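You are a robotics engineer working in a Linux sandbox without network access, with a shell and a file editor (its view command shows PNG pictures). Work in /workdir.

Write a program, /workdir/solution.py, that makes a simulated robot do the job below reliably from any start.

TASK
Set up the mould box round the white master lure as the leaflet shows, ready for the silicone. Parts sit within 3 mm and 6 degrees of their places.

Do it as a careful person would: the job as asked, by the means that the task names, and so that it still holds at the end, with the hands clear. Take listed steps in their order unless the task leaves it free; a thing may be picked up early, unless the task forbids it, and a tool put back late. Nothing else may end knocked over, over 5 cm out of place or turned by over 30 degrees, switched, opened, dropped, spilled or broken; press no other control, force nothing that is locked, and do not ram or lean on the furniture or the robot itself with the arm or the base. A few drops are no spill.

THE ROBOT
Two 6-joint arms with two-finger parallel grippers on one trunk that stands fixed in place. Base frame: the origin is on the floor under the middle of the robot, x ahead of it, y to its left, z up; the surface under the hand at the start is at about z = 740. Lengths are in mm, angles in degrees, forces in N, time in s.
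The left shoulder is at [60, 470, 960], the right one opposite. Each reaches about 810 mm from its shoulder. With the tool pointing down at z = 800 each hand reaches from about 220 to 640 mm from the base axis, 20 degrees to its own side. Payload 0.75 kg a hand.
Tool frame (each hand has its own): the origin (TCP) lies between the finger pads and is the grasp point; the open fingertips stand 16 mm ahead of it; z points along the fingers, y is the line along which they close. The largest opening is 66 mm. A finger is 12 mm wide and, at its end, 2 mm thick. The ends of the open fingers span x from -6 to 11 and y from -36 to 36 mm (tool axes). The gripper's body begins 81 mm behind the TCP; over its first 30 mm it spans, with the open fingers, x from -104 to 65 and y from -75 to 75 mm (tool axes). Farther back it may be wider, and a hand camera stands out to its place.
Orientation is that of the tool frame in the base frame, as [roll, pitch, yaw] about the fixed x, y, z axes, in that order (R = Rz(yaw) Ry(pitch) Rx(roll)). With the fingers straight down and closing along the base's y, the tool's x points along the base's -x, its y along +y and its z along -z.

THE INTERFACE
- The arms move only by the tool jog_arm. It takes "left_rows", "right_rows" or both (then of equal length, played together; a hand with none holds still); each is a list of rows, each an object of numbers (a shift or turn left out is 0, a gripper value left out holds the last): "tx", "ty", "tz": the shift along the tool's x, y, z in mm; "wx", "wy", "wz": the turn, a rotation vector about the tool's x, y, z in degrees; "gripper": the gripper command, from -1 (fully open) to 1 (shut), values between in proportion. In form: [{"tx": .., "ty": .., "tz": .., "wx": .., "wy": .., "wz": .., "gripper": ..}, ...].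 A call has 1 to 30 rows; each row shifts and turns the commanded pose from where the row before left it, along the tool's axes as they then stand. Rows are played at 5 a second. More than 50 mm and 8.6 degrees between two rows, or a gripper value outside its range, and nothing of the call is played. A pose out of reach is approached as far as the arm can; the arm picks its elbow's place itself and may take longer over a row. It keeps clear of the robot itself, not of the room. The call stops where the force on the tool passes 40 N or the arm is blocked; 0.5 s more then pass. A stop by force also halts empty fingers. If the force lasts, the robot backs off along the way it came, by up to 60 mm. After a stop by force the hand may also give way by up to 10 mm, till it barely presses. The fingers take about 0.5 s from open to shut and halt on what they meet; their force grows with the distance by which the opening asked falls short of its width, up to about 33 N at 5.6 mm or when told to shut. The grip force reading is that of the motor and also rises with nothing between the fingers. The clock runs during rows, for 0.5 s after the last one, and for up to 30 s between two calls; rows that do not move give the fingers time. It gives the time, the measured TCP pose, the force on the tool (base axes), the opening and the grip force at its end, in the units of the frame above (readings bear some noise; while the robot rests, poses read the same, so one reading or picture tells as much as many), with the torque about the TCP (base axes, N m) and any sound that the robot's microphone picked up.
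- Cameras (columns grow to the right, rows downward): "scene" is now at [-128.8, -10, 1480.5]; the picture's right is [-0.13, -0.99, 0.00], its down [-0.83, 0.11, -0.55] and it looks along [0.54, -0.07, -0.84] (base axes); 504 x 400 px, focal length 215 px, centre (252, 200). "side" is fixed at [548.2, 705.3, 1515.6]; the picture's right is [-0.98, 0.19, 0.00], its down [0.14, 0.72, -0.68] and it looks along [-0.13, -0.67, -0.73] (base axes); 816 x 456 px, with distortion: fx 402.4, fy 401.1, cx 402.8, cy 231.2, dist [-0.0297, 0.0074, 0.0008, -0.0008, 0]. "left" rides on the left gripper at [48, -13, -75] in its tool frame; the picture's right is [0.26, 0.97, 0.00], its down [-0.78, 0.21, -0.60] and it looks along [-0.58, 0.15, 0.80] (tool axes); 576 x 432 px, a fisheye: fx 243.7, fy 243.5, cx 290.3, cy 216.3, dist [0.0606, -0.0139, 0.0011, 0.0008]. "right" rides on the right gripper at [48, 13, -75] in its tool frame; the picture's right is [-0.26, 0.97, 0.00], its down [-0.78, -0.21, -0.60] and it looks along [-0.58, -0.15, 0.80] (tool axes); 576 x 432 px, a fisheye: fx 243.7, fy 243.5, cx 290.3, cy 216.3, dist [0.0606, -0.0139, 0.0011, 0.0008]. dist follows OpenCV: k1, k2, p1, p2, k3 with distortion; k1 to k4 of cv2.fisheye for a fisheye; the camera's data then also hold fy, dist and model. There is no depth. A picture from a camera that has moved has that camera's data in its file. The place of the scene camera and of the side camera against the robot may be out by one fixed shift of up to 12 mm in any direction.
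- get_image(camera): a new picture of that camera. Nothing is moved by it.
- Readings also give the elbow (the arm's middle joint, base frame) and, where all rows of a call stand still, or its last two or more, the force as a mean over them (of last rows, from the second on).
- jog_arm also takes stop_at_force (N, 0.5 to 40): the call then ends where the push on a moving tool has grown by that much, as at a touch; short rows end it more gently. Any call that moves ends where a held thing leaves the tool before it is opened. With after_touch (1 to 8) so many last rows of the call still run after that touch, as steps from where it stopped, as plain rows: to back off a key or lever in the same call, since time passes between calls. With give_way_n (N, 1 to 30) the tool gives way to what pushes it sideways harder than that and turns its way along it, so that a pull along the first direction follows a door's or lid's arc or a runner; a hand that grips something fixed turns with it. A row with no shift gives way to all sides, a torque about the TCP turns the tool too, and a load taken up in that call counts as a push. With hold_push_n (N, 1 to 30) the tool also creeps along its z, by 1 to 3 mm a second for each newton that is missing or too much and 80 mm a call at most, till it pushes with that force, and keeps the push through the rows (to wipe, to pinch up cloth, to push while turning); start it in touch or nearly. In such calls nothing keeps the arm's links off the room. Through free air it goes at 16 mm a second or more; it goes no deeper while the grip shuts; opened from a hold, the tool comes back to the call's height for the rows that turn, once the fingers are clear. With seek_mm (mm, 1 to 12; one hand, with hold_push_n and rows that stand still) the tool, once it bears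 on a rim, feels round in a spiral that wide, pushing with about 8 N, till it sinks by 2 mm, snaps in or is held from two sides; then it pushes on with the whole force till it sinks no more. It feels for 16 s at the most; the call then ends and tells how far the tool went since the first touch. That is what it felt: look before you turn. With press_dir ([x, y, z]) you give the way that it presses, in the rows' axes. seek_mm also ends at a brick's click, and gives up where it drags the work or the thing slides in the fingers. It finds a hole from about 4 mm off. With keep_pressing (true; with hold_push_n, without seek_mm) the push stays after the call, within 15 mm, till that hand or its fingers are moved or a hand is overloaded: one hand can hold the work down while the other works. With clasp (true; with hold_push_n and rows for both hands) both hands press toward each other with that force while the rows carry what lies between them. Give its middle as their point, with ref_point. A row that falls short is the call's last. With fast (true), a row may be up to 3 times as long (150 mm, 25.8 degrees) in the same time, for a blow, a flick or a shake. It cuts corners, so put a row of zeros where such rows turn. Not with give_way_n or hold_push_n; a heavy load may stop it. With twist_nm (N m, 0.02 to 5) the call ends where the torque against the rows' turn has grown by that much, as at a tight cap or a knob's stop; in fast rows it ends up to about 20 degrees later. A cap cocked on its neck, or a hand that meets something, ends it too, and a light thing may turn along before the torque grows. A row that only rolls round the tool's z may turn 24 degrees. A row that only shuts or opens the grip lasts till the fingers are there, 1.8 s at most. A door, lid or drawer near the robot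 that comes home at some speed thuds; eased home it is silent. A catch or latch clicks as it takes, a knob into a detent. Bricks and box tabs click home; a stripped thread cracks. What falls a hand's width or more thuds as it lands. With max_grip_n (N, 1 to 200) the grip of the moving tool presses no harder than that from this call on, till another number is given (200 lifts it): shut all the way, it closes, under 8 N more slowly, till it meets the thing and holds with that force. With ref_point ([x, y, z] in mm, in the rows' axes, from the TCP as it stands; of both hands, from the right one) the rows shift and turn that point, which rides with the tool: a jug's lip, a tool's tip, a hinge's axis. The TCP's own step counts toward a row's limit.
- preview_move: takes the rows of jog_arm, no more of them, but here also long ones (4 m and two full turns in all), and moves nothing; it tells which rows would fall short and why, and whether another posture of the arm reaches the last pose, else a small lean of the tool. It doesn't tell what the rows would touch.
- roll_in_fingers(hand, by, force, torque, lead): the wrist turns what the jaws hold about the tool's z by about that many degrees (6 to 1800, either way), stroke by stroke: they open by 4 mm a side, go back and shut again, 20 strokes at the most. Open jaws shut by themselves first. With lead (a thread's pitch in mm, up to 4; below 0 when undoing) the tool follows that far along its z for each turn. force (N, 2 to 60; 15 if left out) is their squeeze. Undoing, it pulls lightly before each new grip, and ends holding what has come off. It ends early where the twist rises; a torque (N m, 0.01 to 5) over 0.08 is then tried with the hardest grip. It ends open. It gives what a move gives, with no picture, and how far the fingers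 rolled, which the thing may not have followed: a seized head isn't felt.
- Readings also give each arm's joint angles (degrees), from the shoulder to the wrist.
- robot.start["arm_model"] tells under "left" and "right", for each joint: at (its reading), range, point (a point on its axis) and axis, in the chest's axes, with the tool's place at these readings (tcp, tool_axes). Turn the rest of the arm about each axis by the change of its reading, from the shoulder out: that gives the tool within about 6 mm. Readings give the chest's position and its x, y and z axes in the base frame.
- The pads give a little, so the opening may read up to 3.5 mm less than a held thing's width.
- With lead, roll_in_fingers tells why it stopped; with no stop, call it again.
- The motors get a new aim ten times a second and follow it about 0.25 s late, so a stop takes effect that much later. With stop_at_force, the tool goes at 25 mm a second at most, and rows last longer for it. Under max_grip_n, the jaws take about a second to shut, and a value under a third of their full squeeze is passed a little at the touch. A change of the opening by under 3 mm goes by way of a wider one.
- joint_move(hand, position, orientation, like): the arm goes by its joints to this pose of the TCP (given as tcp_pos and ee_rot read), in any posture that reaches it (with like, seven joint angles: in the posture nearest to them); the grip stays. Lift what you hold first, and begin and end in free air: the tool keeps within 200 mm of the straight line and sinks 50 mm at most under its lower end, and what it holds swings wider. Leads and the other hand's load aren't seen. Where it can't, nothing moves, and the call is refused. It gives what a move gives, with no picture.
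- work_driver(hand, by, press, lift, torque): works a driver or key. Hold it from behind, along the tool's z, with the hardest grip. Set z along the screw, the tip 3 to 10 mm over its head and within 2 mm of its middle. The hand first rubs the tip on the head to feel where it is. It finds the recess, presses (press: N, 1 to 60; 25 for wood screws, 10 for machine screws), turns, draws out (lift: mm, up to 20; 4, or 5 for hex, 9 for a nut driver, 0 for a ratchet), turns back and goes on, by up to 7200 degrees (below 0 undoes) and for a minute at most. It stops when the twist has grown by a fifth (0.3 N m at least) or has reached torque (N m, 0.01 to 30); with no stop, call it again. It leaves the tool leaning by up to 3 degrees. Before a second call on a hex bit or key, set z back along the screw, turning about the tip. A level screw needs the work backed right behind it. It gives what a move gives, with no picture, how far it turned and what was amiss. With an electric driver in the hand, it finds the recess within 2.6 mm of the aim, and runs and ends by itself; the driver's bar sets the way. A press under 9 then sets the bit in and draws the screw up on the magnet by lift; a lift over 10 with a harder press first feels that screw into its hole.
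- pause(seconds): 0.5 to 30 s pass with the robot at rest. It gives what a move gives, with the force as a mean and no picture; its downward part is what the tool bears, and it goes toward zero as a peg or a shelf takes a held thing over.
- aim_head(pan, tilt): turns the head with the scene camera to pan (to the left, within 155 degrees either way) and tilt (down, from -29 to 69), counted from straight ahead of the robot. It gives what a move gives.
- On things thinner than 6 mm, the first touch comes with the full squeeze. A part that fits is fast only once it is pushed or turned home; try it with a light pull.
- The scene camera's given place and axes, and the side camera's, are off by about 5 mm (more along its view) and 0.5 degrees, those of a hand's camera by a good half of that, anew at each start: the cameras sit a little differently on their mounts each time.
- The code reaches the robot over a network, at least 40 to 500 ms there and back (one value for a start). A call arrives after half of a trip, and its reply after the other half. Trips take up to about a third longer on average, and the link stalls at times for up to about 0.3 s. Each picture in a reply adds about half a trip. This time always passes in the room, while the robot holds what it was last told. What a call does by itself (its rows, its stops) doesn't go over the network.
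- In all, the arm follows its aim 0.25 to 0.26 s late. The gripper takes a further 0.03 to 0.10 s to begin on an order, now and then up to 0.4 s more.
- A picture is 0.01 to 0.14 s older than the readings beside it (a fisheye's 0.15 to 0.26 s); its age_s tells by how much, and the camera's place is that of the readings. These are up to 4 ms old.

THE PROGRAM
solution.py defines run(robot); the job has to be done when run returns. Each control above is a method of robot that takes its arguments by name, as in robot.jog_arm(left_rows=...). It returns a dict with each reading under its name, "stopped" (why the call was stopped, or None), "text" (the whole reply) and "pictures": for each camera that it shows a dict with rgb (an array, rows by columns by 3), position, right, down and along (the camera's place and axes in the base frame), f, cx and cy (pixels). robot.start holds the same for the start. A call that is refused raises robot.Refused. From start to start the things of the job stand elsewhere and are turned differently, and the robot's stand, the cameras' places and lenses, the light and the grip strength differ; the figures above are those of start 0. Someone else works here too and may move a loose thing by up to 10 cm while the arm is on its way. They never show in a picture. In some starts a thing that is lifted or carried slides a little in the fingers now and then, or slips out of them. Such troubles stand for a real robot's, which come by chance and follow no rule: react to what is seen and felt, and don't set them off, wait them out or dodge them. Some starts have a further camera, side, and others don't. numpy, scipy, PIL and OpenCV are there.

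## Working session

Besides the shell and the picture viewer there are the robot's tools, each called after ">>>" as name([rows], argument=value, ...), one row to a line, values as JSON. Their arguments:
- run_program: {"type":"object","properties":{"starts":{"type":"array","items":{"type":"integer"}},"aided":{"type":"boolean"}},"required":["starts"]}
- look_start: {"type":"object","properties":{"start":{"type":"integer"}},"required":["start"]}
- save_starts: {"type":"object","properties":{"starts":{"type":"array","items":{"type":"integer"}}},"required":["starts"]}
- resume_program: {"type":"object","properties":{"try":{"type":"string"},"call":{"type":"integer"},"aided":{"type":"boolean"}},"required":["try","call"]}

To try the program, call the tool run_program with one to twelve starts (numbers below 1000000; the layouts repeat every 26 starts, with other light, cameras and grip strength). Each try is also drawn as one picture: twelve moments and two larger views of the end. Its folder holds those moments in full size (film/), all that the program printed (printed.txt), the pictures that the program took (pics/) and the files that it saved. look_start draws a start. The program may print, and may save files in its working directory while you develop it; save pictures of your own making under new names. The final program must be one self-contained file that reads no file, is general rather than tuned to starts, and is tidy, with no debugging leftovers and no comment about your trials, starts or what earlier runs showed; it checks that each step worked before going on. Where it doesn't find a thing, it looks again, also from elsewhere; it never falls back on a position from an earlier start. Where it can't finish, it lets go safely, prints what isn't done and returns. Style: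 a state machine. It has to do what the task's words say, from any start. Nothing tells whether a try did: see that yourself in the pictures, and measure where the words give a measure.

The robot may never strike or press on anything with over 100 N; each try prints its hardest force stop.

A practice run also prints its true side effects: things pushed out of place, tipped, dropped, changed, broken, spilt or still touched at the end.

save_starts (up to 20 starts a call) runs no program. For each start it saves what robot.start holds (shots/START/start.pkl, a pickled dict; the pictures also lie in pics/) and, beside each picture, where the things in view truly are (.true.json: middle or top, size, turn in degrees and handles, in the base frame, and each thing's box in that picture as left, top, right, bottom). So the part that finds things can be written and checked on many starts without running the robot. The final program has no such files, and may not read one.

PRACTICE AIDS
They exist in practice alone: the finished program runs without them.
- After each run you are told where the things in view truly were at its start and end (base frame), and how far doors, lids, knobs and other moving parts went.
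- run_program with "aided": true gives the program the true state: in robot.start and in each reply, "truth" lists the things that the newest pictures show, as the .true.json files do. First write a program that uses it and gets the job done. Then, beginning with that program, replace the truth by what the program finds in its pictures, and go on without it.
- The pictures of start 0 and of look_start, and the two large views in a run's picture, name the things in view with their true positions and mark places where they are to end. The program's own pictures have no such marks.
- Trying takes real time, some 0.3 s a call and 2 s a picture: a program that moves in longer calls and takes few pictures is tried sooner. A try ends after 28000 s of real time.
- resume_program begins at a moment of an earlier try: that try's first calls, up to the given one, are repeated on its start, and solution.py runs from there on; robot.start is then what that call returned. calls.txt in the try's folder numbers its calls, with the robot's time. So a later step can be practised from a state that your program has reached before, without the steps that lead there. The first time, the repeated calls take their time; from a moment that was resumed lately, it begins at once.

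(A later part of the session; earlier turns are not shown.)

```bash
cd /workdir && cat parts/50_arm.py parts/55_calibration.py parts/57_finder.py
```

```text
# ---------------------------------------------------------------- one arm

ROW_KEYS = ('tx', 'ty', 'tz', 'wx', 'wy', 'wz')
FRICTION = np.array([.15, 1.05, .4, .12, .2, .14])
FULLY_OPEN = 66.


class Setback(Exception):
    """A step did not go as it should."""


def grip_command(opening):
    return float(np.clip(1 - 2 * opening / FULLY_OPEN, -1, 1))


def tool_jacobian(hand, q, point):
    """How a point riding on the tool (mm) and the tool's turn (degrees) follow the joints."""
    _, axes, points = links(hand, q)
    return np.vstack([np.radians(np.cross(axes, point - points)).T, axes.T])


class Arm:
    """An arm with its calibration, its hand camera and the allowance for its joints' friction."""

    def __init__(self, robot, hand):
        self.robot, self.hand = robot, hand
        self.errors = np.zeros(15)
        self.read(robot.start)
        self.aim, self.sag, self.sense = self.joints.copy(), np.zeros(6), np.zeros(6)
        self.lens = View(robot.start['pictures'][hand])
        self.told_mount = inv(forward(hand, self.joints)) @ self.lens.pose
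        self.home = inverse(hand, pose(ry(5) @ DOWN, (300, -470 * HANDS[hand], 960)))
        self.mount, self.tint = self.told_mount.copy(), np.zeros(3)
        self.part, self.hold = None, None

    def read(self, reply):
        """Joint angles that agree best with both the joint and the pose readings."""
        hand = self.hand
        q = np.delete(np.array(reply[hand + '_joint angles'], float), 2)
        T, told = forward(hand, q), Rotation.from_euler('xyz', reply[hand + '_ee_rot'], degrees=True).as_matrix()
        miss = np.r_[reply[hand + '_tcp_pos'] - T[:3, 3], rotvec(told @ T[:3, :3].T)]
        J = tool_jacobian(hand, q, T[:3, 3])
        self.joints = q + np.linalg.solve(J.T @ J + np.eye(6), J.T @ miss)
        self.opening, self.reply = reply[hand + '_opening'], reply

    def ends(self, errors):
        """The errors of the shoulder's place and of the tool's, as poses before and after the joints."""
        base = shift(shoulder(self.hand))
        return base @ step(errors[6:12]) @ inv(base), shift(errors[12:])

    def tool_at(self, q, errors=None):
        errors = self.errors if errors is None else errors
        before, after = self.ends(errors)
        return before @ forward(self.hand, q + errors[:6]) @ after

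    def joints_for(self, T):
        before, after = self.ends(self.errors)
        return inverse(self.hand, inv(before) @ T @ inv(after)) - self.errors[:6]

    @property
    def tool(self):
        return self.tool_at(self.joints)

    def look(self):
        view = View(self.robot.get_image(camera=self.hand)['pictures'][self.hand])
        q = inverse(self.hand, view.pose @ inv(self.told_mount))
        view.arm, view.opening = self, self.opening
        view.joints = self.joints if np.abs(q - self.joints).max() > 3 else q
        return self.place_view(view)

    def place_view(self, view):
        view.mount, view.pose = self.mount, self.tool_at(view.joints) @ self.mount
        return view

    def imagine(self, tool):
        """A view that tells what the camera would take in with the open hand at that pose."""
        view = copy.copy(self.lens)
        view.arm, view.opening, view.mount, view.pose = self, FULLY_OPEN, self.mount, tool @ self.mount
        return view

    def play(self, aims, opening=None, **options):
        """Leads the joints' aims through the list; returns False if the robot broke the move off."""
        rows, q = [], self.aim
        for goal in aims:
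            for count in itertools.count(1):
                tools = [forward(self.hand, q + (goal - q) * i / count) for i in range(count + 1)]
                steps = np.array([gap(a, b) for a, b in zip(tools, tools[1:])])
                if max(norm(steps[:, :3], axis=1).max() / 40, norm(steps[:, 3:], axis=1).max() / 8,
                       np.abs(goal - q).max() / count / 9) < 1:
                    break
            rows += [dict(zip(ROW_KEYS, s.round(6).tolist())) for s in steps]
            q = goal
        if opening is not None:
            rows[0]['gripper'] = grip_command(opening)
        for first in range(0, len(rows), 30):
            reply = self.robot.jog_arm(**{self.hand + '_rows': rows[first:first + 30]}, **options)
            self.read(reply)
            if reply['stopped'] or 'short by' in reply['text']:
                self.aim, self.sag, self.sense = self.joints.copy(), np.zeros(6), np.zeros(6)
                return False
        self.aim = q
        return True

    def lag(self, q, sense):
        """How far the joints come to rest from their aims after moving in the given senses."""
        load = gravity_load(self.hand, q)[1] - 5.5
        return self.sag + np.array([0, .3 + .17 * load, .1, 0, 0, 0]) - sense * (FRICTION + np.eye(6)[1] * .09 * load)

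    def follow(self, waypoints, rest=0, learn=.6, **options):
        """Takes the joints themselves through the waypoints, aiming past each by its friction."""
        start, q, sense, aims = self.joints, self.joints, self.sense, []
        for goal in waypoints:
            turned = np.where(np.abs(goal - q) > .03, np.sign(goal - q), sense)
            if np.abs((turned - sense) * FRICTION).max() > .5:
                aims.append(q - self.lag(q, turned * .85))
            aims.append(goal - self.lag(goal, turned))
            q, sense = goal, turned
        done = self.play(aims + aims[-1:] * rest, **options)
        if done:
            self.sense = sense
            self.sag = self.sag + learn * np.clip(self.joints - q, -.8, .8)
        return done

    def slide(self, tool, **options):
        """Takes the tool straight to a pose."""
        start = self.tool
        way = gap(start, tool)
        count = 1 + int(max(norm(way[:3]) / 12, norm(way[3:]) / 6))
        return self.follow([self.joints_for(start @ step(way * (i + 1) / count)) for i in range(count)], **options)

    def grip(self, opening):
        self.play([self.aim] * 3, opening)

    def settle(self, q):
        """Goes by the joints to a posture, after which the aim is known again."""
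        T = forward(self.hand, q)
        self.read(self.robot.joint_move(hand=self.hand, position=T[:3, 3].tolist(), like=np.insert(q, 2, 0).tolist(),
                                        orientation=Rotation.from_matrix(T[:3, :3]).as_euler('xyz', degrees=True).tolist()))
        self.aim, self.sag, self.sense = q.copy(), np.zeros(6), np.zeros(6)

    def feel(self, force, reach):
        """Presses straight down and feels round for the way in."""
        down = -forward(self.hand, self.aim)[2, :3]
        self.read(self.robot.jog_arm(**{self.hand + '_rows': [{'tx': 0}] * 5}, hold_push_n=force, seek_mm=reach, press_dir=down.tolist()))
        self.aim, self.sag, self.sense = self.joints.copy(), np.zeros(6), np.zeros(6)


# ---------------------------------------------------------------- calibration

def calibrate_mount(arm, views):
    """Finds where the camera sits on the hand from the open fingers that it sees."""
    fixed = [copy.copy(view) for view in views]
    for view in fixed:
        view.arm, view.pose = None, arm.told_mount
    spread = spread_about(np.eye(4), arm.told_mount, (2.5, 2.5, 2.5, .15, .15, .2))
    match = locate(finger_outline(views[0].opening), np.eye(4), fixed, spread, tries=3)
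    if match.score > .6:
        arm.mount = inv(match.pose) @ arm.told_mount


class Calibration:
    """Adjusts the arms' errors and the places of flat landmarks together, to fit all sightings of them."""

    ARM_PRIOR = np.repeat([3, 3, 1.5, .3, .5], 3)
    LANDMARK_PRIOR = np.array([25, 25, 8.])
    NOISE = np.diag([.4, .4, .4, .1, .1, .1]) ** 2

    def __init__(self, arms, landmarks):
        self.arms, self.landmarks, self.sightings = list(arms), dict(landmarks), []
        self.prior = np.r_[np.tile(self.ARM_PRIOR, 2), np.tile(self.LANDMARK_PRIOR, len(landmarks))]
        self.values, self.covariance = np.zeros(len(self.prior)), np.diag(self.prior ** 2)

    def columns(self, name):
        first = 30 + 3 * list(self.landmarks).index(name)
        return slice(first, first + 3)

    def pose_of(self, name):
        x, y, yaw = self.values[self.columns(name)]
        return nudge(self.landmarks[name], np.array([x, y, 0, 0, 0, yaw]))

    def slopes(self, arm, joints, name):
        """How the landmark seems to step aside, in its own axes, with each of the unknowns."""
        T, J, first = self.pose_of(name), np.zeros((6, len(self.values))), 15 * self.arms.index(arm)
        J[:, first:first + 6] = tool_jacobian(arm.hand, joints + arm.errors[:6], T[:3, 3])
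        J[:, first + 6:first + 12] = np.eye(6)
        J[:3, first + 9:first + 12] = np.radians(np.cross(np.eye(3), T[:3, 3] - shoulder(arm.hand))).T
        J[:3, first + 12:first + 15] = arm.tool_at(joints)[:3, :3]
        J[:, self.columns(name)] = -np.eye(6)[:, [0, 1, 5]]
        return np.kron(np.eye(2), T[:3, :3].T) @ J

    def spread(self, view, name):
        J = self.slopes(view.arm, view.joints, name)
        return np.linalg.cholesky(J @ self.covariance @ J.T + 4 * self.NOISE)

    def add(self, view, name, match):
        doubt = 2 * np.linalg.inv(match.information + 1e-4 * np.eye(6)) + self.NOISE
        self.sightings.append((view.arm, view.joints, name, inv(view.tool) @ match.pose, np.linalg.inv(doubt)))
        for _ in range(3):
            self.adjust()

    def adjust(self):
        H, slope = np.diag(self.prior ** -2), self.values / self.prior ** 2
        for arm, joints, name, seen, weight in self.sightings:
            miss, J = gap(self.pose_of(name), arm.tool_at(joints) @ seen), self.slopes(arm, joints, name)
            weight = weight / np.sqrt(1 + miss @ weight @ miss / 12)
            H, slope = H + J.T @ weight @ J, slope + J.T @ weight @ miss
        self.covariance = np.linalg.inv(H)
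        self.values = self.values - self.covariance @ slope
        for i, arm in enumerate(self.arms):
            arm.errors = self.values[15 * i:15 * i + 15]

    def sight(self, view, name, shape, blockers=()):
        """Looks for a landmark in a view and learns from it if it is plainly there."""
        match = locate(shape, self.pose_of(name), [view.arm.place_view(view)], self.spread(view, name), blockers, tries=2)
        plain = match.count > 80 and match.score > .55
        if plain:
            self.add(view, name, match)
        return plain


# ---------------------------------------------------------------- finding things

def ramp(x, low, high):
    return np.clip((x - low) / (high - low), 0, 1)


def table_tint(views):
    """The colour that a camera gives to the grey table."""
    points = np.array(list(itertools.product(range(300, 700, 12), range(-600, 460, 12), [TABLE])))
    tints = []
    for view in views:
        seen = view.colours(view.project(points[view.sees(points, grow=4)])[None])[0]
        seen = seen[seen[:, 2] > np.percentile(seen[:, 2], 90) - .35]
        tints.append(np.median(seen[seen[:, 1] < np.percentile(seen[:, 1], 30) + .06], 0))
    return np.median(tints, 0)


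def blurred(image, millimetres):
    return cv2.GaussianBlur(image, (0, 0), millimetres / Overhead.PITCH)


def paleness(red, yellow, light):
    around = cv2.morphologyEx(blurred(light, 2), cv2.MORPH_OPEN, np.ones((35, 35), np.uint8))
    return ramp(light - around, .06, .25) * ramp(-yellow, -.16, -.08)


def glint(red, yellow, light):
    detail = np.abs(light - blurred(light, 3))
    return ramp(blurred(detail * ramp(-yellow, -.3, -.15), 3), .01, .09)


STAINS = {
    'plate': lambda red, yellow, light: ramp(-red - yellow, .02, .14) * ramp(-light, 0, .3) * ramp(red - yellow, -.2, -.1),
    'wood': lambda red, yellow, light: ramp(yellow, .08, .17) * ramp(red, .04, .1),
    'bed': lambda red, yellow, light: ramp(yellow - red, .22, .36) * ramp(-red, .1, .2),
    'wedge': lambda red, yellow, light: ramp(red - .8 * yellow, .28, .5),
    'peg': lambda red, yellow, light: ramp(yellow - 1.5 * red, .1, .28) * ramp(yellow, .3, .55) * ramp(red, -.05, .05),
    'wall': lambda red, yellow, light: ramp(red, .3, .42) * ramp(yellow - .6 * red, -.05, .08) * ramp(red - .55 * yellow, 0, .1),
    'print': lambda red, yellow, light: ramp(np.abs(light - blurred(light, 18)), .04, .16),
    'lure': paleness, 'post': glint}


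class Overhead:
    """Views laid flat on a level plane, leaving out where they show the given things."""

    PITCH = 1.5

    def __init__(self, views, low, high, z, things=()):
        xs, ys = (np.arange(a, b, self.PITCH) for a, b in zip(low, high))
        self.points = np.stack(np.meshgrid(xs, ys, [z], indexing='ij'), -1)[:, :, 0]
        self.layers, coarse = [], self.points[1::3, 1::3]
        for view in views:
            sight = coarse - view.eye
            ground = view.eye + sight * (view.eye[2] - TABLE - 1) / (view.eye[2] - z)
            seen = view.sees(ground.reshape(-1, 3), things, 3).reshape(coarse.shape[:2])
            weight = seen * (view.eye[2] - z) / norm(sight, axis=-1) ** 3 * 1e5
            if weight.max() > .3:
                pixels = cv2.resize(view.project(coarse), None, fx=3, fy=3)[:len(xs), :len(ys)]
                weight = cv2.resize(weight, None, fx=3, fy=3)[:len(xs), :len(ys)]
                self.layers.append(((view.colours(pixels) - view.arm.tint).astype(np.float32), weight.astype(np.float32) ** 2))
        self.points = self.points[:3 * coarse.shape[0], :3 * coarse.shape[1]]

    def stain(self, name):
        """How much each spot looks like the named stuff, the nearer views counting more."""
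        total, weights = np.zeros((2, *self.points.shape[:2]), np.float32)
        for colours, weight in self.layers:
            total += weight * STAINS[name](*np.moveaxis(colours, -1, 0))
            weights += weight
        return total / (weights + .02)

    def peaks(self, name, outline, yaws, count, least, allowed=1):
        """The places and turns at which an outline best takes in the stain."""
        stain, size = self.stain(name), int(norm(outline, axis=1).max() / self.PITCH) + 10
        merit, best_yaw = np.zeros((2, *stain.shape), np.float32)
        for yaw in yaws:
            inside = np.zeros((2 * size + 1, 2 * size + 1), np.float32)
            cv2.fillPoly(inside, [np.round(outline @ rz(yaw)[1::-1, :2].T / self.PITCH + size).astype(np.int32)], 1)
            around = cv2.dilate(inside, np.ones((15, 15), np.uint8)) - inside
            fit = cv2.filter2D(stain, -1, inside / inside.sum() - .5 * around / around.sum(), borderType=cv2.BORDER_CONSTANT) * allowed
            best_yaw[fit > merit], merit = yaw, np.maximum(fit, merit)
        found = []
        while len(found) < count and merit.max() > least:
            at = np.unravel_index(merit.argmax(), merit.shape)
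            found.append(Match(pose(rz(best_yaw[at]), self.points[at]), score=merit[at]))
            near = np.abs(apply(inv(found[-1].pose), self.points)[..., :2]) < 1.3 * np.abs(outline).max(0) + 5
            merit[near.all(-1)] = 0
        return found


WORKSPACE = np.array([(225., -720), (870, 560)])


def rough_landmarks(views):
    """First guesses at the plate and the two boards."""
    overhead = Overhead(views, (270, -650), (720, 500), BOARD + 5)
    plates = overhead.peaks('plate', rectangle(135, 60), range(0, 180, 5), 1, .05)
    boards = overhead.peaks('wood', rectangle(145, 120), range(-40, 41, 4), 2, .3)
    if len(plates) + len(boards) < 3:
        raise Setback('the plate and the two boards were not all seen')
    walls = overhead.stain('wall')
    boards.sort(key=lambda board: walls[norm(overhead.points - board.pose[:3, 3], axis=-1) < 120].mean())
    return {name: pose(peak.pose[:3, :3], (*peak.pose[:2, 3], z)) for name, peak, z in zip(
        LANDMARKS, plates + boards, (TABLE + PLATE_TOP, BOARD, BOARD))}


def nearest_views(views, point, count, blockers=()):
    seeing = [view for view in views if view.sees((point + np.r_[np.eye(3), -np.eye(3)] * 6), blockers).mean() > .6]
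    return sorted(seeing, key=lambda view: norm(view.eye - point))[:count]


def best_match(shape, guesses, views, sigmas, blockers=(), finalists=3):
    """Fits a shape from each guess roughly, and the most promising of them exactly."""
    rough = [search(shape, T, views, upright_spread(T, sigmas), blockers, (1, .4), 400) for T in guesses]
    best = sorted(rough, key=lambda m: -m.score)[:finalists]
    return max((locate(shape, m.pose, views, upright_spread(m.pose, np.array(sigmas) * .5), blockers) for m in best),
               key=lambda m: m.score * m.count / (m.count + 15))


def find_surroundings(scene, views):
    """Adds the table with the wall at its right end, and the leaflet that stands behind the plate."""
    blockers = scene.things()
    corners = [shift(x, y, TABLE) for x in range(220, 400, 50) for y in range(-770, -580, 50)]
    scene.fixtures['room'] = ROOM, best_match(ROOM, corners, views, (20, 20, 0, 0, 0, .7), blockers).pose
    behind = scene.fixtures['plate'][1][:2, 3] + np.array([(80, -450), (450, 450)])
    for peak in Overhead(views, *behind, BOARD, blockers).peaks('print', rectangle(50, LEAFLET_HALF), range(-24, 25, 4), 1, .02):
        feet = [shift(0, 0, TABLE - BOARD) @ peak.pose @ shift(x, y, 0) for x in (-90, -70, -50) for y in (-25, 25)]
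        facing = sorted(views, key=lambda view: -Edges(view, LEAFLET, feet[2]).count)[:6]
        scene.fixtures['leaflet'] = LEAFLET, best_match(LEAFLET, feet, facing, (10, 20, 0, 0, 0, 4), blockers, 4).pose


Look = collections.namedtuple('Look', 'stain height outline yaws attitudes')
HALF_TURN = range(0, 180, 6)
LOOKS = {'bed': [Look('bed', 18, rectangle(100, 29), HALF_TURN, turns(2))],
         'lure': [Look('lure', 12, circle(1) * (72, 17), HALF_TURN, turns(2))],
         'wedge': [Look('wedge', 12, circle(11), [0], turns(12) + [R @ rx(s * 100) for R in turns(8) for s in (1, -1)])],
         'peg': [Look('peg', 13, circle(5), [0], turns(1) + [R @ ry(90) for R in turns(10)])],
         'post': [Look('post', 58, circle(12), [0], turns(16)[:4]), Look('post', 17, rectangle(31, 11), HALF_TURN, [ry(90)])],
         'long wall': [Look('wall', 40, rectangle(97, 8), HALF_TURN, turns(1)), Look('wall', 8, rectangle(97, 25), HALF_TURN, [rx(90)])],
         'short wall': [Look('wall', 40, rectangle(26, 8), HALF_TURN, turns(1)), Look('wall', 8, rectangle(26, 25), HALF_TURN, [rx(90)])]}
LABEL = Shape([block((-141, -112), (-46, 46), (-9, 1))])


def rest_on(ground, kind, T):
    """The pose let down onto the ground, and whether the ground is level under it."""
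    points = apply(T, kind.cloud)
    floors = np.maximum(ground.floor(points), TABLE)
    return shift(0, 0, floors.mean() - points[:, 2].min()) @ T, np.ptp(floors) < 1


def fit_resting(scene, kind, guesses, views, doubt, but=()):
    """The best fit of a part that rests near one of the guessed poses."""
    blockers = scene.things(but)
    ground = Obstacles(blockers)
    views = nearest_views(views, guesses[0][:3, 3], 4, blockers)
    if not views:
        return Match(guesses[0])
    turn = min(12, 80 * doubt / kind.shape.radius)
    rested = [rest_on(ground, kind, T) for T in guesses]
    lean = 0 if all(level for _, level in rested) else 4
    match = best_match(kind.shape, [T for T, _ in rested], views, (doubt, doubt, .5 + lean, .5 + lean, .5 + lean, turn), blockers)
    T, level = rest_on(ground, kind, match.pose)
    if level:
        upright = max(np.r_[np.eye(3), -np.eye(3)] @ T[:3, :3].T, key=lambda axis: axis[2])
        T = rest_on(ground, kind, pose(turn_onto(upright, Z) @ T[:3, :3], T[:3, 3]))[0]
    lean = (2 if kind.name == 'lure' else .3) if level else 5
    return locate(kind.shape, T if level else match.pose, views, upright_spread(T, (2, 2, .6 if level else 2, lean, lean, 3)), blockers)


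def find_parts(scene, kind, views, count, low=WORKSPACE[0], high=WORKSPACE[1]):
    """Matches for up to so many parts of a kind that the scene does not hold yet, the best first."""
    table, matches = Obstacles([scene.fixtures['room']]), []
    for look in LOOKS[kind.name]:
        known = scene.things(['room', *LANDMARKS] + [part for part in scene.parts if 'wall' in part.kind.name != look.stain == 'post'])
        if look.stain in ('lure', 'post'):
            known += [scene.fixtures['plate']] + [(LABEL, scene.fixtures[name][1]) for name in ('parts board', 'walls board')]
        overhead = Overhead(views, low, high, TABLE + look.height, known)
        on_table = (table.floor(overhead.points.reshape(-1, 3)).round() == TABLE).reshape(overhead.points.shape[:2])
        allowed = cv2.erode(on_table.astype(np.uint8), np.ones((9, 9), np.uint8))
        for peak in overhead.peaks(look.stain, look.outline, look.yaws, count + 2, .08, allowed):
            matches.append(fit_resting(scene, kind, [peak.pose @ pose(R) for R in look.attitudes], views, 4))
            matches[-1].score *= min(1, .5 + 1.5 * peak.score)
    found = []
    for match in sorted(matches, key=lambda m: -m.score):
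        taken = Obstacles([(kind.shape, other.pose) for other in found]) if found else None
        if match.score > .42 and not (taken and taken.distance(apply(match.pose, kind.cloud * .6)).min() < 0):
            found.append(match)
    return found[:count]
```

```bash
cd /workdir && cat parts/60_planner.py parts/90_dev.py
```

```text
# ---------------------------------------------------------------- planning

RISE = 45.
CRUISE = 835.
EXTRA_LEG = 5.
Stop = collections.namedtuple('Stop', 'arm pose grip width opening')


def rise_for(kind):
    return max(RISE, kind.depth + 14)


def posture_costs(arm, tools, width, floor, rise):
    """What speaks against each tool pose, apart from the things round it."""
    low = np.array([(x, s * (width / 2 + y), z, r) for s in (1, -1) for x, y, z, r in (
        (-1.2, 2, 16, 0), (9, 2, 16, 0), (17.5, 30, -51, 10), (-27, 9, -57, 0))] + [(50, 0, -88, 18), (-88, 0, -108, 18)])
    above = (tools[..., 2, :3] @ low[:, :3].T + tools[..., 2, 3:] - low[:, 3]).min(-1) - floor
    lean = np.degrees(np.arccos(np.clip(-tools[..., 2, 2], -1, 1)))
    awkward = np.maximum(strain(arm.joints_for(tools)), strain(arm.joints_for(shift(0, 0, rise) @ tools), 5))
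    return np.where(above > -.6, awkward + (lean / 40) ** 2, np.inf)


def elbow_room(obstacles, arm, tool, width, margins):
    """The best opening with which to come down to, or go up from, a grip, and the cost of its tightness."""
    way = [shift(0, 0, z) @ tool for z in (0, 6, 14, 28, RISE)]
    body = obstacles.from_body(arm.hand, way[::2])
    if body < 3:
        return width, np.inf
    closed, options = obstacles.from_fingers(way[:1], width), []
    for margin in margins:
        opening = min(FULLY_OPEN, width + margin)
        room = min(closed, obstacles.from_fingers(way, opening))
        options.append(((max(4 - room, 0) / 2.2) ** 2 + (margins[0] - margin) / 8 if room > -.7 else np.inf, opening))
        if room >= min(4, closed):
            break
    cost, opening = min(options)
    return opening, cost + (max(14 - body, 0) / 7) ** 2


class Station:
    """Poses at which a part may be taken or left, with the cost of each arm, symmetry and grip there."""

    def __init__(self, kind, poses, arms, obstacles, margins, held=None, skews=None):
        self.kind, self.poses, self.arms, self.obstacles, self.margins = kind, np.array(poses), arms, obstacles, margins
        self.grips, self.widths = (kind.grips, kind.widths) if held is None else (held[0][None], np.array([held[1]]))
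        self.skews = np.radians(np.abs(skews or np.zeros(len(poses))))
        holds = kind.symmetries[:, None] @ self.grips
        self.costs = np.zeros((len(arms), len(poses), *holds.shape[:2]), np.float32)
        for first in range(0, len(poses), 40):
            some = self.poses[first:first + 40]
            floors = (some[:, 2, :3] @ kind.cloud.T + some[:, 2, 3:]).min(1)[:, None, None]
            for a, arm in enumerate(arms):
                self.costs[a, first:first + 40] = posture_costs(arm, some[:, None, None] @ holds, self.widths.min(), floors, rise_for(kind))
        self.costs += 9 * self.skews[:, None, None]
        self.best, self.stops = self.costs.min(2), {}

    def stop(self, a, k, g):
        """The stop for these choices; None if it had yet to be checked for room, which may have changed its cost."""
        s = self.costs[a, k, :, g].argmin()
        if (a, k, s, g) in self.stops:
            return self.stops[a, k, s, g]
        T, skew = self.poses[k] @ self.kind.symmetries[s], self.skews[k]
        width = self.widths[g] / np.cos(skew) + 10 * np.tan(skew)
        opening, cost = elbow_room(self.obstacles, self.arms[a], T @ self.grips[g], width, self.margins)
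        self.stops[a, k, s, g] = Stop(self.arms[a], T, self.grips[g], self.widths[g], opening)
        self.costs[a, k, s, g] += cost if opening > width + 3 else np.inf
        self.best[a, k, g] = self.costs[a, k, :, g].min()
        return None

    def cheapest(self):
        while self.best.size and np.isfinite(self.best.min()):
            found = self.stop(*np.unravel_index(self.best.argmin(), self.best.shape))
            if found:
                return found
        return None


TAKING, LEAVING = (16, 10, 6), (10, 7, 4.5)


def taking_station(scene, arms, part):
    skews = part.kind.skews if part.kind.name != 'post' or abs(part.pose[2, 2]) < .5 else part.kind.skews[:3]
    poses = [nudge(part.pose, np.r_[0, 0, 0, 0, 0, skew]) for skew in skews]
    return Station(part.kind, poses, arms, Obstacles(scene.things([part])), TAKING, skews=skews)


def free_spots(scene, part, count=1200):
    """Poses in which the part can stand upright on bare, level ground."""
    kind, ground = part.kind, Obstacles(scene.things([part]))
    low = kind.cloud[:, 2].min()
    foot = np.vstack([kind.cloud[:, :2] + 14 * unit(kind.cloud[:, :2]), kind.cloud[::3, :2], kind.cloud[::3, :2] / 2, (0, 0)])
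    xy = np.r_[RNG.uniform((260, -200), (600, 200), (3 * count, 2)), RNG.uniform((260, -520), (660, 460), (2 * count, 2))]
    spots = np.array([pose(rz(RNG.uniform(0, 360)), (x, y, 0)) for x, y in RNG.permutation(xy)])
    points = (foot @ spots[:, :2, :2].transpose(0, 2, 1) + spots[:, None, :2, 3]).reshape(-1, 2)
    floors = ground.floor(points).reshape(len(spots), -1)
    level = (np.ptp(floors, axis=1) < .5) & np.isin(floors[:, 0].round(), (TABLE, BOARD))
    spots[:, 2, 3] = floors[:, 0] - low
    return spots[level][:max(150, 2 * count * 105 // (len(kind.symmetries) * len(kind.grips)))]


def cheapest_chain(start, seat, spots=None):
    """The cost and the stops of the best way to the seat, by up to two spots where the part is set down between."""
    grip_costs = start.kind.grip_costs
    while True:
        held, rested = [start.best.min(1) + grip_costs], []
        for _ in range(2 if spots and len(spots.poses) else 0):
            rested.append((held[-1][:, None] + spots.best).min((0, 2)) + EXTRA_LEG)
            held.append((rested[-1][:, None] + spots.best).min(1) + grip_costs)
        totals = np.array(held) + seat.best.min(1)
        if not np.isfinite(totals.min()):
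            return np.inf, []
        legs, a, g = np.unravel_index(totals.argmin(), totals.shape)
        chain = [(seat, a, seat.best[a, :, g].argmin(), g)]
        for leg in reversed(range(legs)):
            k = (rested[leg] + spots.best[a, :, g]).argmin()
            chain.append((spots, a, k, g))
            a, g = np.unravel_index((held[leg] + spots.best[:, k]).argmin(), held[leg].shape)
            chain.append((spots, a, k, g))
        chain.append((start, a, start.best[a, :, g].argmin(), g))
        stops = [station.stop(a, k, g) for station, a, k, g in reversed(chain)]
        if all(stops):
            return totals.min(), stops


def plan(scene, arms, parts, places):
    """Shares out the parts among the places; gives part, place and stops for the one to do first."""
    starts = [taking_station(scene, arms, part) for part in parts]
    around = Obstacles(scene.things(parts if len(parts) == 1 else ()))
    seats = [Station(place.kind, scene.seats(place), arms, around, LEAVING) for place in places]
    chains = [[cheapest_chain(start, seat) for seat in seats] for start in starts]
    costs = np.array([[min(cost, 2 * EXTRA_LEG + 4) for cost, _ in row] for row in chains])
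    for i, j in sorted(zip(*linear_sum_assignment(costs)), key=lambda pair: -costs[pair]):
        cost, stops = chains[i][j]
        if cost > EXTRA_LEG + 1:
            spots = Station(parts[i].kind, free_spots(scene, parts[i]), arms, starts[i].obstacles, TAKING[:2])
            cost, stops = cheapest_chain(starts[i], seats[j], spots)
        if stops:
            return parts[i], places[j], stops, cost
    return None


def carried_points(arm):
    tips = [TIP + (x, y, 0) for x in (-5, 5) for y in (-35, 35)]
    return np.vstack([tips, apply(arm.hold, arm.part.kind.cloud)]) if arm.part else np.array(tips)


def raised(arm, q, height):
    """The posture straight above q in which all that the hand carries is at least so high."""
    T = arm.tool_at(q)
    lift = height - apply(T, carried_points(arm))[:, 2].min()
    if lift < 3:
        return q
    q = arm.joints_for(shift(0, 0, lift) @ T)
    stretch = max(24 - q[2], 0)
    return np.clip(q + stretch * np.array([0, -.5, 1, 0, -.5, 0]), (-170, -90, 0, -170, 14, -172), (170, 90, 160, 170, 112, 172))


def way_room(obstacles, arm, postures):
    """The least distance from anything that the hand keeps on its way through the postures."""
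    tools = [arm.tool_at(a + (b - a) * share) for a, b in zip(postures, postures[1:])
             for share in np.linspace(0, 1, 2 + int(np.abs(b - a).max() / 2.5))]
    carried = obstacles.distance(np.vstack([apply(T, carried_points(arm)) for T in tools])).min()
    return min(carried, obstacles.from_fingers(tools, arm.opening), obstacles.from_body(arm.hand, tools))


def route(scene, arm, goal):
    """Joint waypoints that lead over everything to the goal."""
    obstacles, ways = Obstacles(scene.things([arm.part])), []
    ends = min(way_room(obstacles, arm, [q, q]) for q in (arm.joints, goal))
    for detour, height in itertools.product((0, .5, 1), (0, CRUISE, CRUISE + 40, CRUISE + 90)):
        first, last = raised(arm, arm.joints, height), raised(arm, goal, height)
        middle = raised(arm, (first + last) / 2 * (1 - detour) + detour * np.r_[(first + last)[0] / 2, arm.home[1:3], (first + last)[3:] / 2], height)
        way = [first, middle, last, goal] if detour else [first, last, goal]
        room = way_room(obstacles, arm, [arm.joints] + way)
        crossing = way_room(obstacles, arm, way[:-1])
        far = norm(arm.tool_at(goal)[:3, 3] - arm.tool[:3, 3]) > 40 or np.abs(goal - arm.joints).max() > 12
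        if room > min(8, ends - 1.5) and crossing > (18 if far else min(8, ends - 1.5)):
            return way
        ways.append((min(room + 8, crossing), way))
    room, way = max(ways, key=lambda option: option[0])
    if room < 4:
        raise Setback('there is no clear way for the arm')
    return way


def viewpoint(scene, arms, points, distances, but=()):
    """The arm and posture that show the most of the points, from the nearest."""
    options = []
    for arm in arms:
        leans = RNG.normal(size=(500, 2)) * 20
        R = Rotation.from_rotvec(np.c_[leans, np.zeros(500)], degrees=True) * Rotation.from_rotvec(RNG.uniform(-180, 180, (500, 1)) * Z, degrees=True)
        tools = np.tile(np.eye(4), (500, 1, 1))
        tools[:, :3, :3] = R.as_matrix() @ DOWN
        ahead = np.c_[np.full(500, 30), np.zeros(500), RNG.uniform(*distances, 500) - 75]
        tools[:, :3, 3] = RNG.choice(points, 500) - np.einsum('nij,nj->ni', tools[:, :3, :3], ahead)
        costs = strain(arm.joints_for(tools))
        options += [(arm, tools[i], costs[i]) for i in np.flatnonzero(costs < 2)[:120]]

    def gain(option, blockers=()):
        arm, tool, cost = option
        view = arm.imagine(tool)
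        near = np.minimum(1.2 * distances[0] / norm(points - view.eye, axis=1), 1) ** 2
        return (view.sees(points, blockers, 2) * near).sum() / (1 + .15 * cost)

    obstacles = Obstacles(scene.things())
    clear = (o for o in sorted(options, key=gain, reverse=True)
             if min(obstacles.from_fingers([o[1]], FULLY_OPEN), obstacles.from_body(o[0].hand, [o[1]])) > 20)
    best = max(itertools.islice(clear, 12), key=lambda o: gain(o, scene.things(but)), default=None)
    return best and best[:2]




# ================================================================ DEV ONLY
import pickle, time, os, sys, traceback
np.set_printoptions(suppress=True, linewidth=220, precision=1, floatmode='fixed')
DEV = dict(limit=1500, skip=())
_LOG, _EV, _S = open('log.txt', 'w', buffering=1), [], dict(clock=0, truth=[], calls=0, pics=0, job=None, t0=time.time())
_NAMES = {'parting bed': 'bed', 'master lure': 'lure', 'sprue wedge': 'wedge', 'brass key peg': 'peg', 'grooved corner post': 'post',
          'long mould wall': 'long wall', 'short mould wall': 'short wall', 'mould plate': 'plate'}
_SH = {id(k.shape): n for n, k in KINDS.items()} | {id(s): n for n, s in LANDMARKS.items()} | {id(ROOM): 'room', id(LEAFLET): 'leaflet'}
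def _note(*a): print('%6.1f c%d' % (_S['clock'], _S['calls']), *a, file=_LOG)
class _Stop(Exception): pass
class _Proxy:
    def __init__(s, r): s.r, s.start, s.Refused = r, r.start, r.Refused
    def __getattr__(s, n):
        def call(**k):
            if _S['clock'] > DEV['limit']: raise _Stop()
            r = getattr(s.r, n)(**k); _S['calls'] += 1; _S['clock'] = r.get('clock', _S['clock']); _S['truth'] = r.get('truth') or _S['truth']
            if n == 'get_image': _S['pics'] += 1
            if r.get('stopped') or 'seek_mm' in k or 'short by' in r['text'] or 'heard' in r['text'] or 'sound' in r['text']:
                _note('   !', n, r.get('stopped'), ' / '.join(l for l in r['text'].split('\n') if not l.startswith(('left_', 'right_', 'chest', 'head', 'clock', 'truth')))[:420])
            _EV.append(('call', _S['calls'], n, {a: b for a, b in k.items() if 'rows' not in a}, {a: b for a, b in r.items() if a not in ('pictures', 'text')}))
            return r
        return call
def _true(name, T):
    c = [t for t in _S['truth'] if _NAMES.get(t['name']) == name]
    return min(c, key=lambda t: norm(T[:3, 3] - t['centre'])) if c else None
def _rel(name, T):
    """truth of a part against its seat, in the true plate's frame"""
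    t, p, P = _true(name, T), _true('plate', T), _S['job'].scene.fixtures['plate'][1]
    if not t or not p: return 'T?'
    return 'TRUE %s t%d' % (np.array(t['centre']) - p['centre'] - (T[:3, 3] - P[:3, 3]), t['tilt'])
_look = Arm.look
def _look2(s):
    v = _look(s); v.n = _S['pics']; v.call = _S['calls']
    _EV.append(('view', v.n, s.hand, v.joints, v.opening, v.pose.copy(), s.mount, s.tint, cv2.imencode('.jpg', v.rgb, [1, 96])[1], (v.focal, v.centre, v.dist), _S['truth'])); return v
Arm.look = _look2
_locate = locate
def locate(shape, T, views, spread, blockers=(), tries=1):
    m = _locate(shape, T, views, spread, blockers, tries)
    if len(views) == 1 and hasattr(views[0], 'n'): _EV.append(('match', views[0].n, _SH.get(id(shape)), T, m.pose, m.score, m.count, views[0].pose.copy(), spread)); _S['m', _SH.get(id(shape))] = m
    return m
def _wrap(name, after):
    f = getattr(Job, name)
    def g(s, *a, **k):
        _S['job'] = s
        try: r = f(s, *a, **k)
        except Setback as e:
            if name.upper() in State.__members__: _note(name.upper(), 'SETBACK', e, 'p%d' % _S['pics'])
            raise
        after(s, r); return r
    setattr(Job, name, g)
def _sc(n): m = _S.get(('m', n)); return '%.2f/%d' % (m.score, m.count) if m else '-'
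def _survey(s, r):
    _note('SURVEY', 'p%d' % _S['pics'], len(s.calibration.sightings), 'sightings', s.calibration.values[:30], 'real %.0f' % (time.time() - _S['t0']), os.cpu_count())
    for n, (_, T) in s.scene.fixtures.items(): _note('  ', n, T[:3, 3], '%.1f' % heading(T[:, 0]))
    _note('  ', *['%s %s t%.0f;' % (p.kind.name, p.pose[:3, 3].round().astype(int), angle(p.pose[:3, 2], Z)) for p in s.scene.parts])
    _EV.append(('scene', {n: T for n, (_, T) in s.scene.fixtures.items()}, [(p.kind.name, p.pose) for p in s.scene.parts], s.calibration.values))
    s.scene.steps = [st for st in s.scene.steps if st[0].kind.name not in DEV['skip']]
def _choose(s, r):
    if r is State.APPROACH: _note('CHOOSE', s.part.kind.name, s.part.pose[:3, 3], '->', s.place.poses[0][:2, 3], *['%s tilt%.0f o%.0f%s' % (x.arm.hand[0], angle((x.pose @ x.grip)[:3, 2], -Z) * np.sign(-(x.pose @ x.grip)[2, 0]), x.opening, apply(x.grip, TIP).round().astype(int)) for x in s.stops])
def _hold(s): return gap(shift(TIP), s.arm.hold @ s.stops[0].grip @ shift(TIP))
def _approach(s, r):
    t = _true(s.part.kind.name, s.part.pose); _note('APPROACH', r.name, 'p%d' % _S['pics'], _sc(s.part.kind.name), s.part.pose[:3, 3], t and t['centre'])
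_wrap('survey', _survey); _wrap('choose', _choose); _wrap('approach', _approach)
_wrap('check_hold', lambda s, r: _S.__setitem__('hold', 'hold %s %s o%.1f' % (_hold(s), _sc(s.part.kind.name), s.arm.opening)))
_wrap('grasp', lambda s, r: _note('GRASP', 'p%d' % _S['pics'], _S['hold'], 'F', s.arm.reply[s.arm.hand + '_grasp_force']))
_wrap('observe_seat', lambda s, r: _note('  obs p%d' % _S['pics'], -r, _sc('plate'), _S['hold'], _rel(s.part.kind.name, s.stops[1].pose)))
for _n in ('search', 'carry', 'seat', 'set_down', 'recover', 'finish'): _wrap(_n, lambda s, r, n=_n: n in ('carry', 'seat') or _note(n.upper(), r and r.name, 'p%d' % _S['pics']))
_wrap('check', lambda s, r: _note('CHECK', 'p%d' % _S['pics'], _sc(s.part.kind.name), -misfit(s.part.kind, s.part.pose, s.stops[1].pose), _rel(s.part.kind.name, s.stops[1].pose)))
def run(robot):
    try: Job(_Proxy(robot)).run()
    except _Stop: _note('TIME UP')
    except Exception: _note(traceback.format_exc()); print(traceback.format_exc()[-150:])
    finally:
        pickle.dump(_EV, open('ev.pkl', 'wb')); j = _S['job']
        print('placed', sum(p.part is not None for p in j.scene.places), 'clock', _S['clock'], 'real %.0f cpu %.0f' % (time.time() - _S['t0'], time.process_time()), 'pics', _S['pics'])
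```

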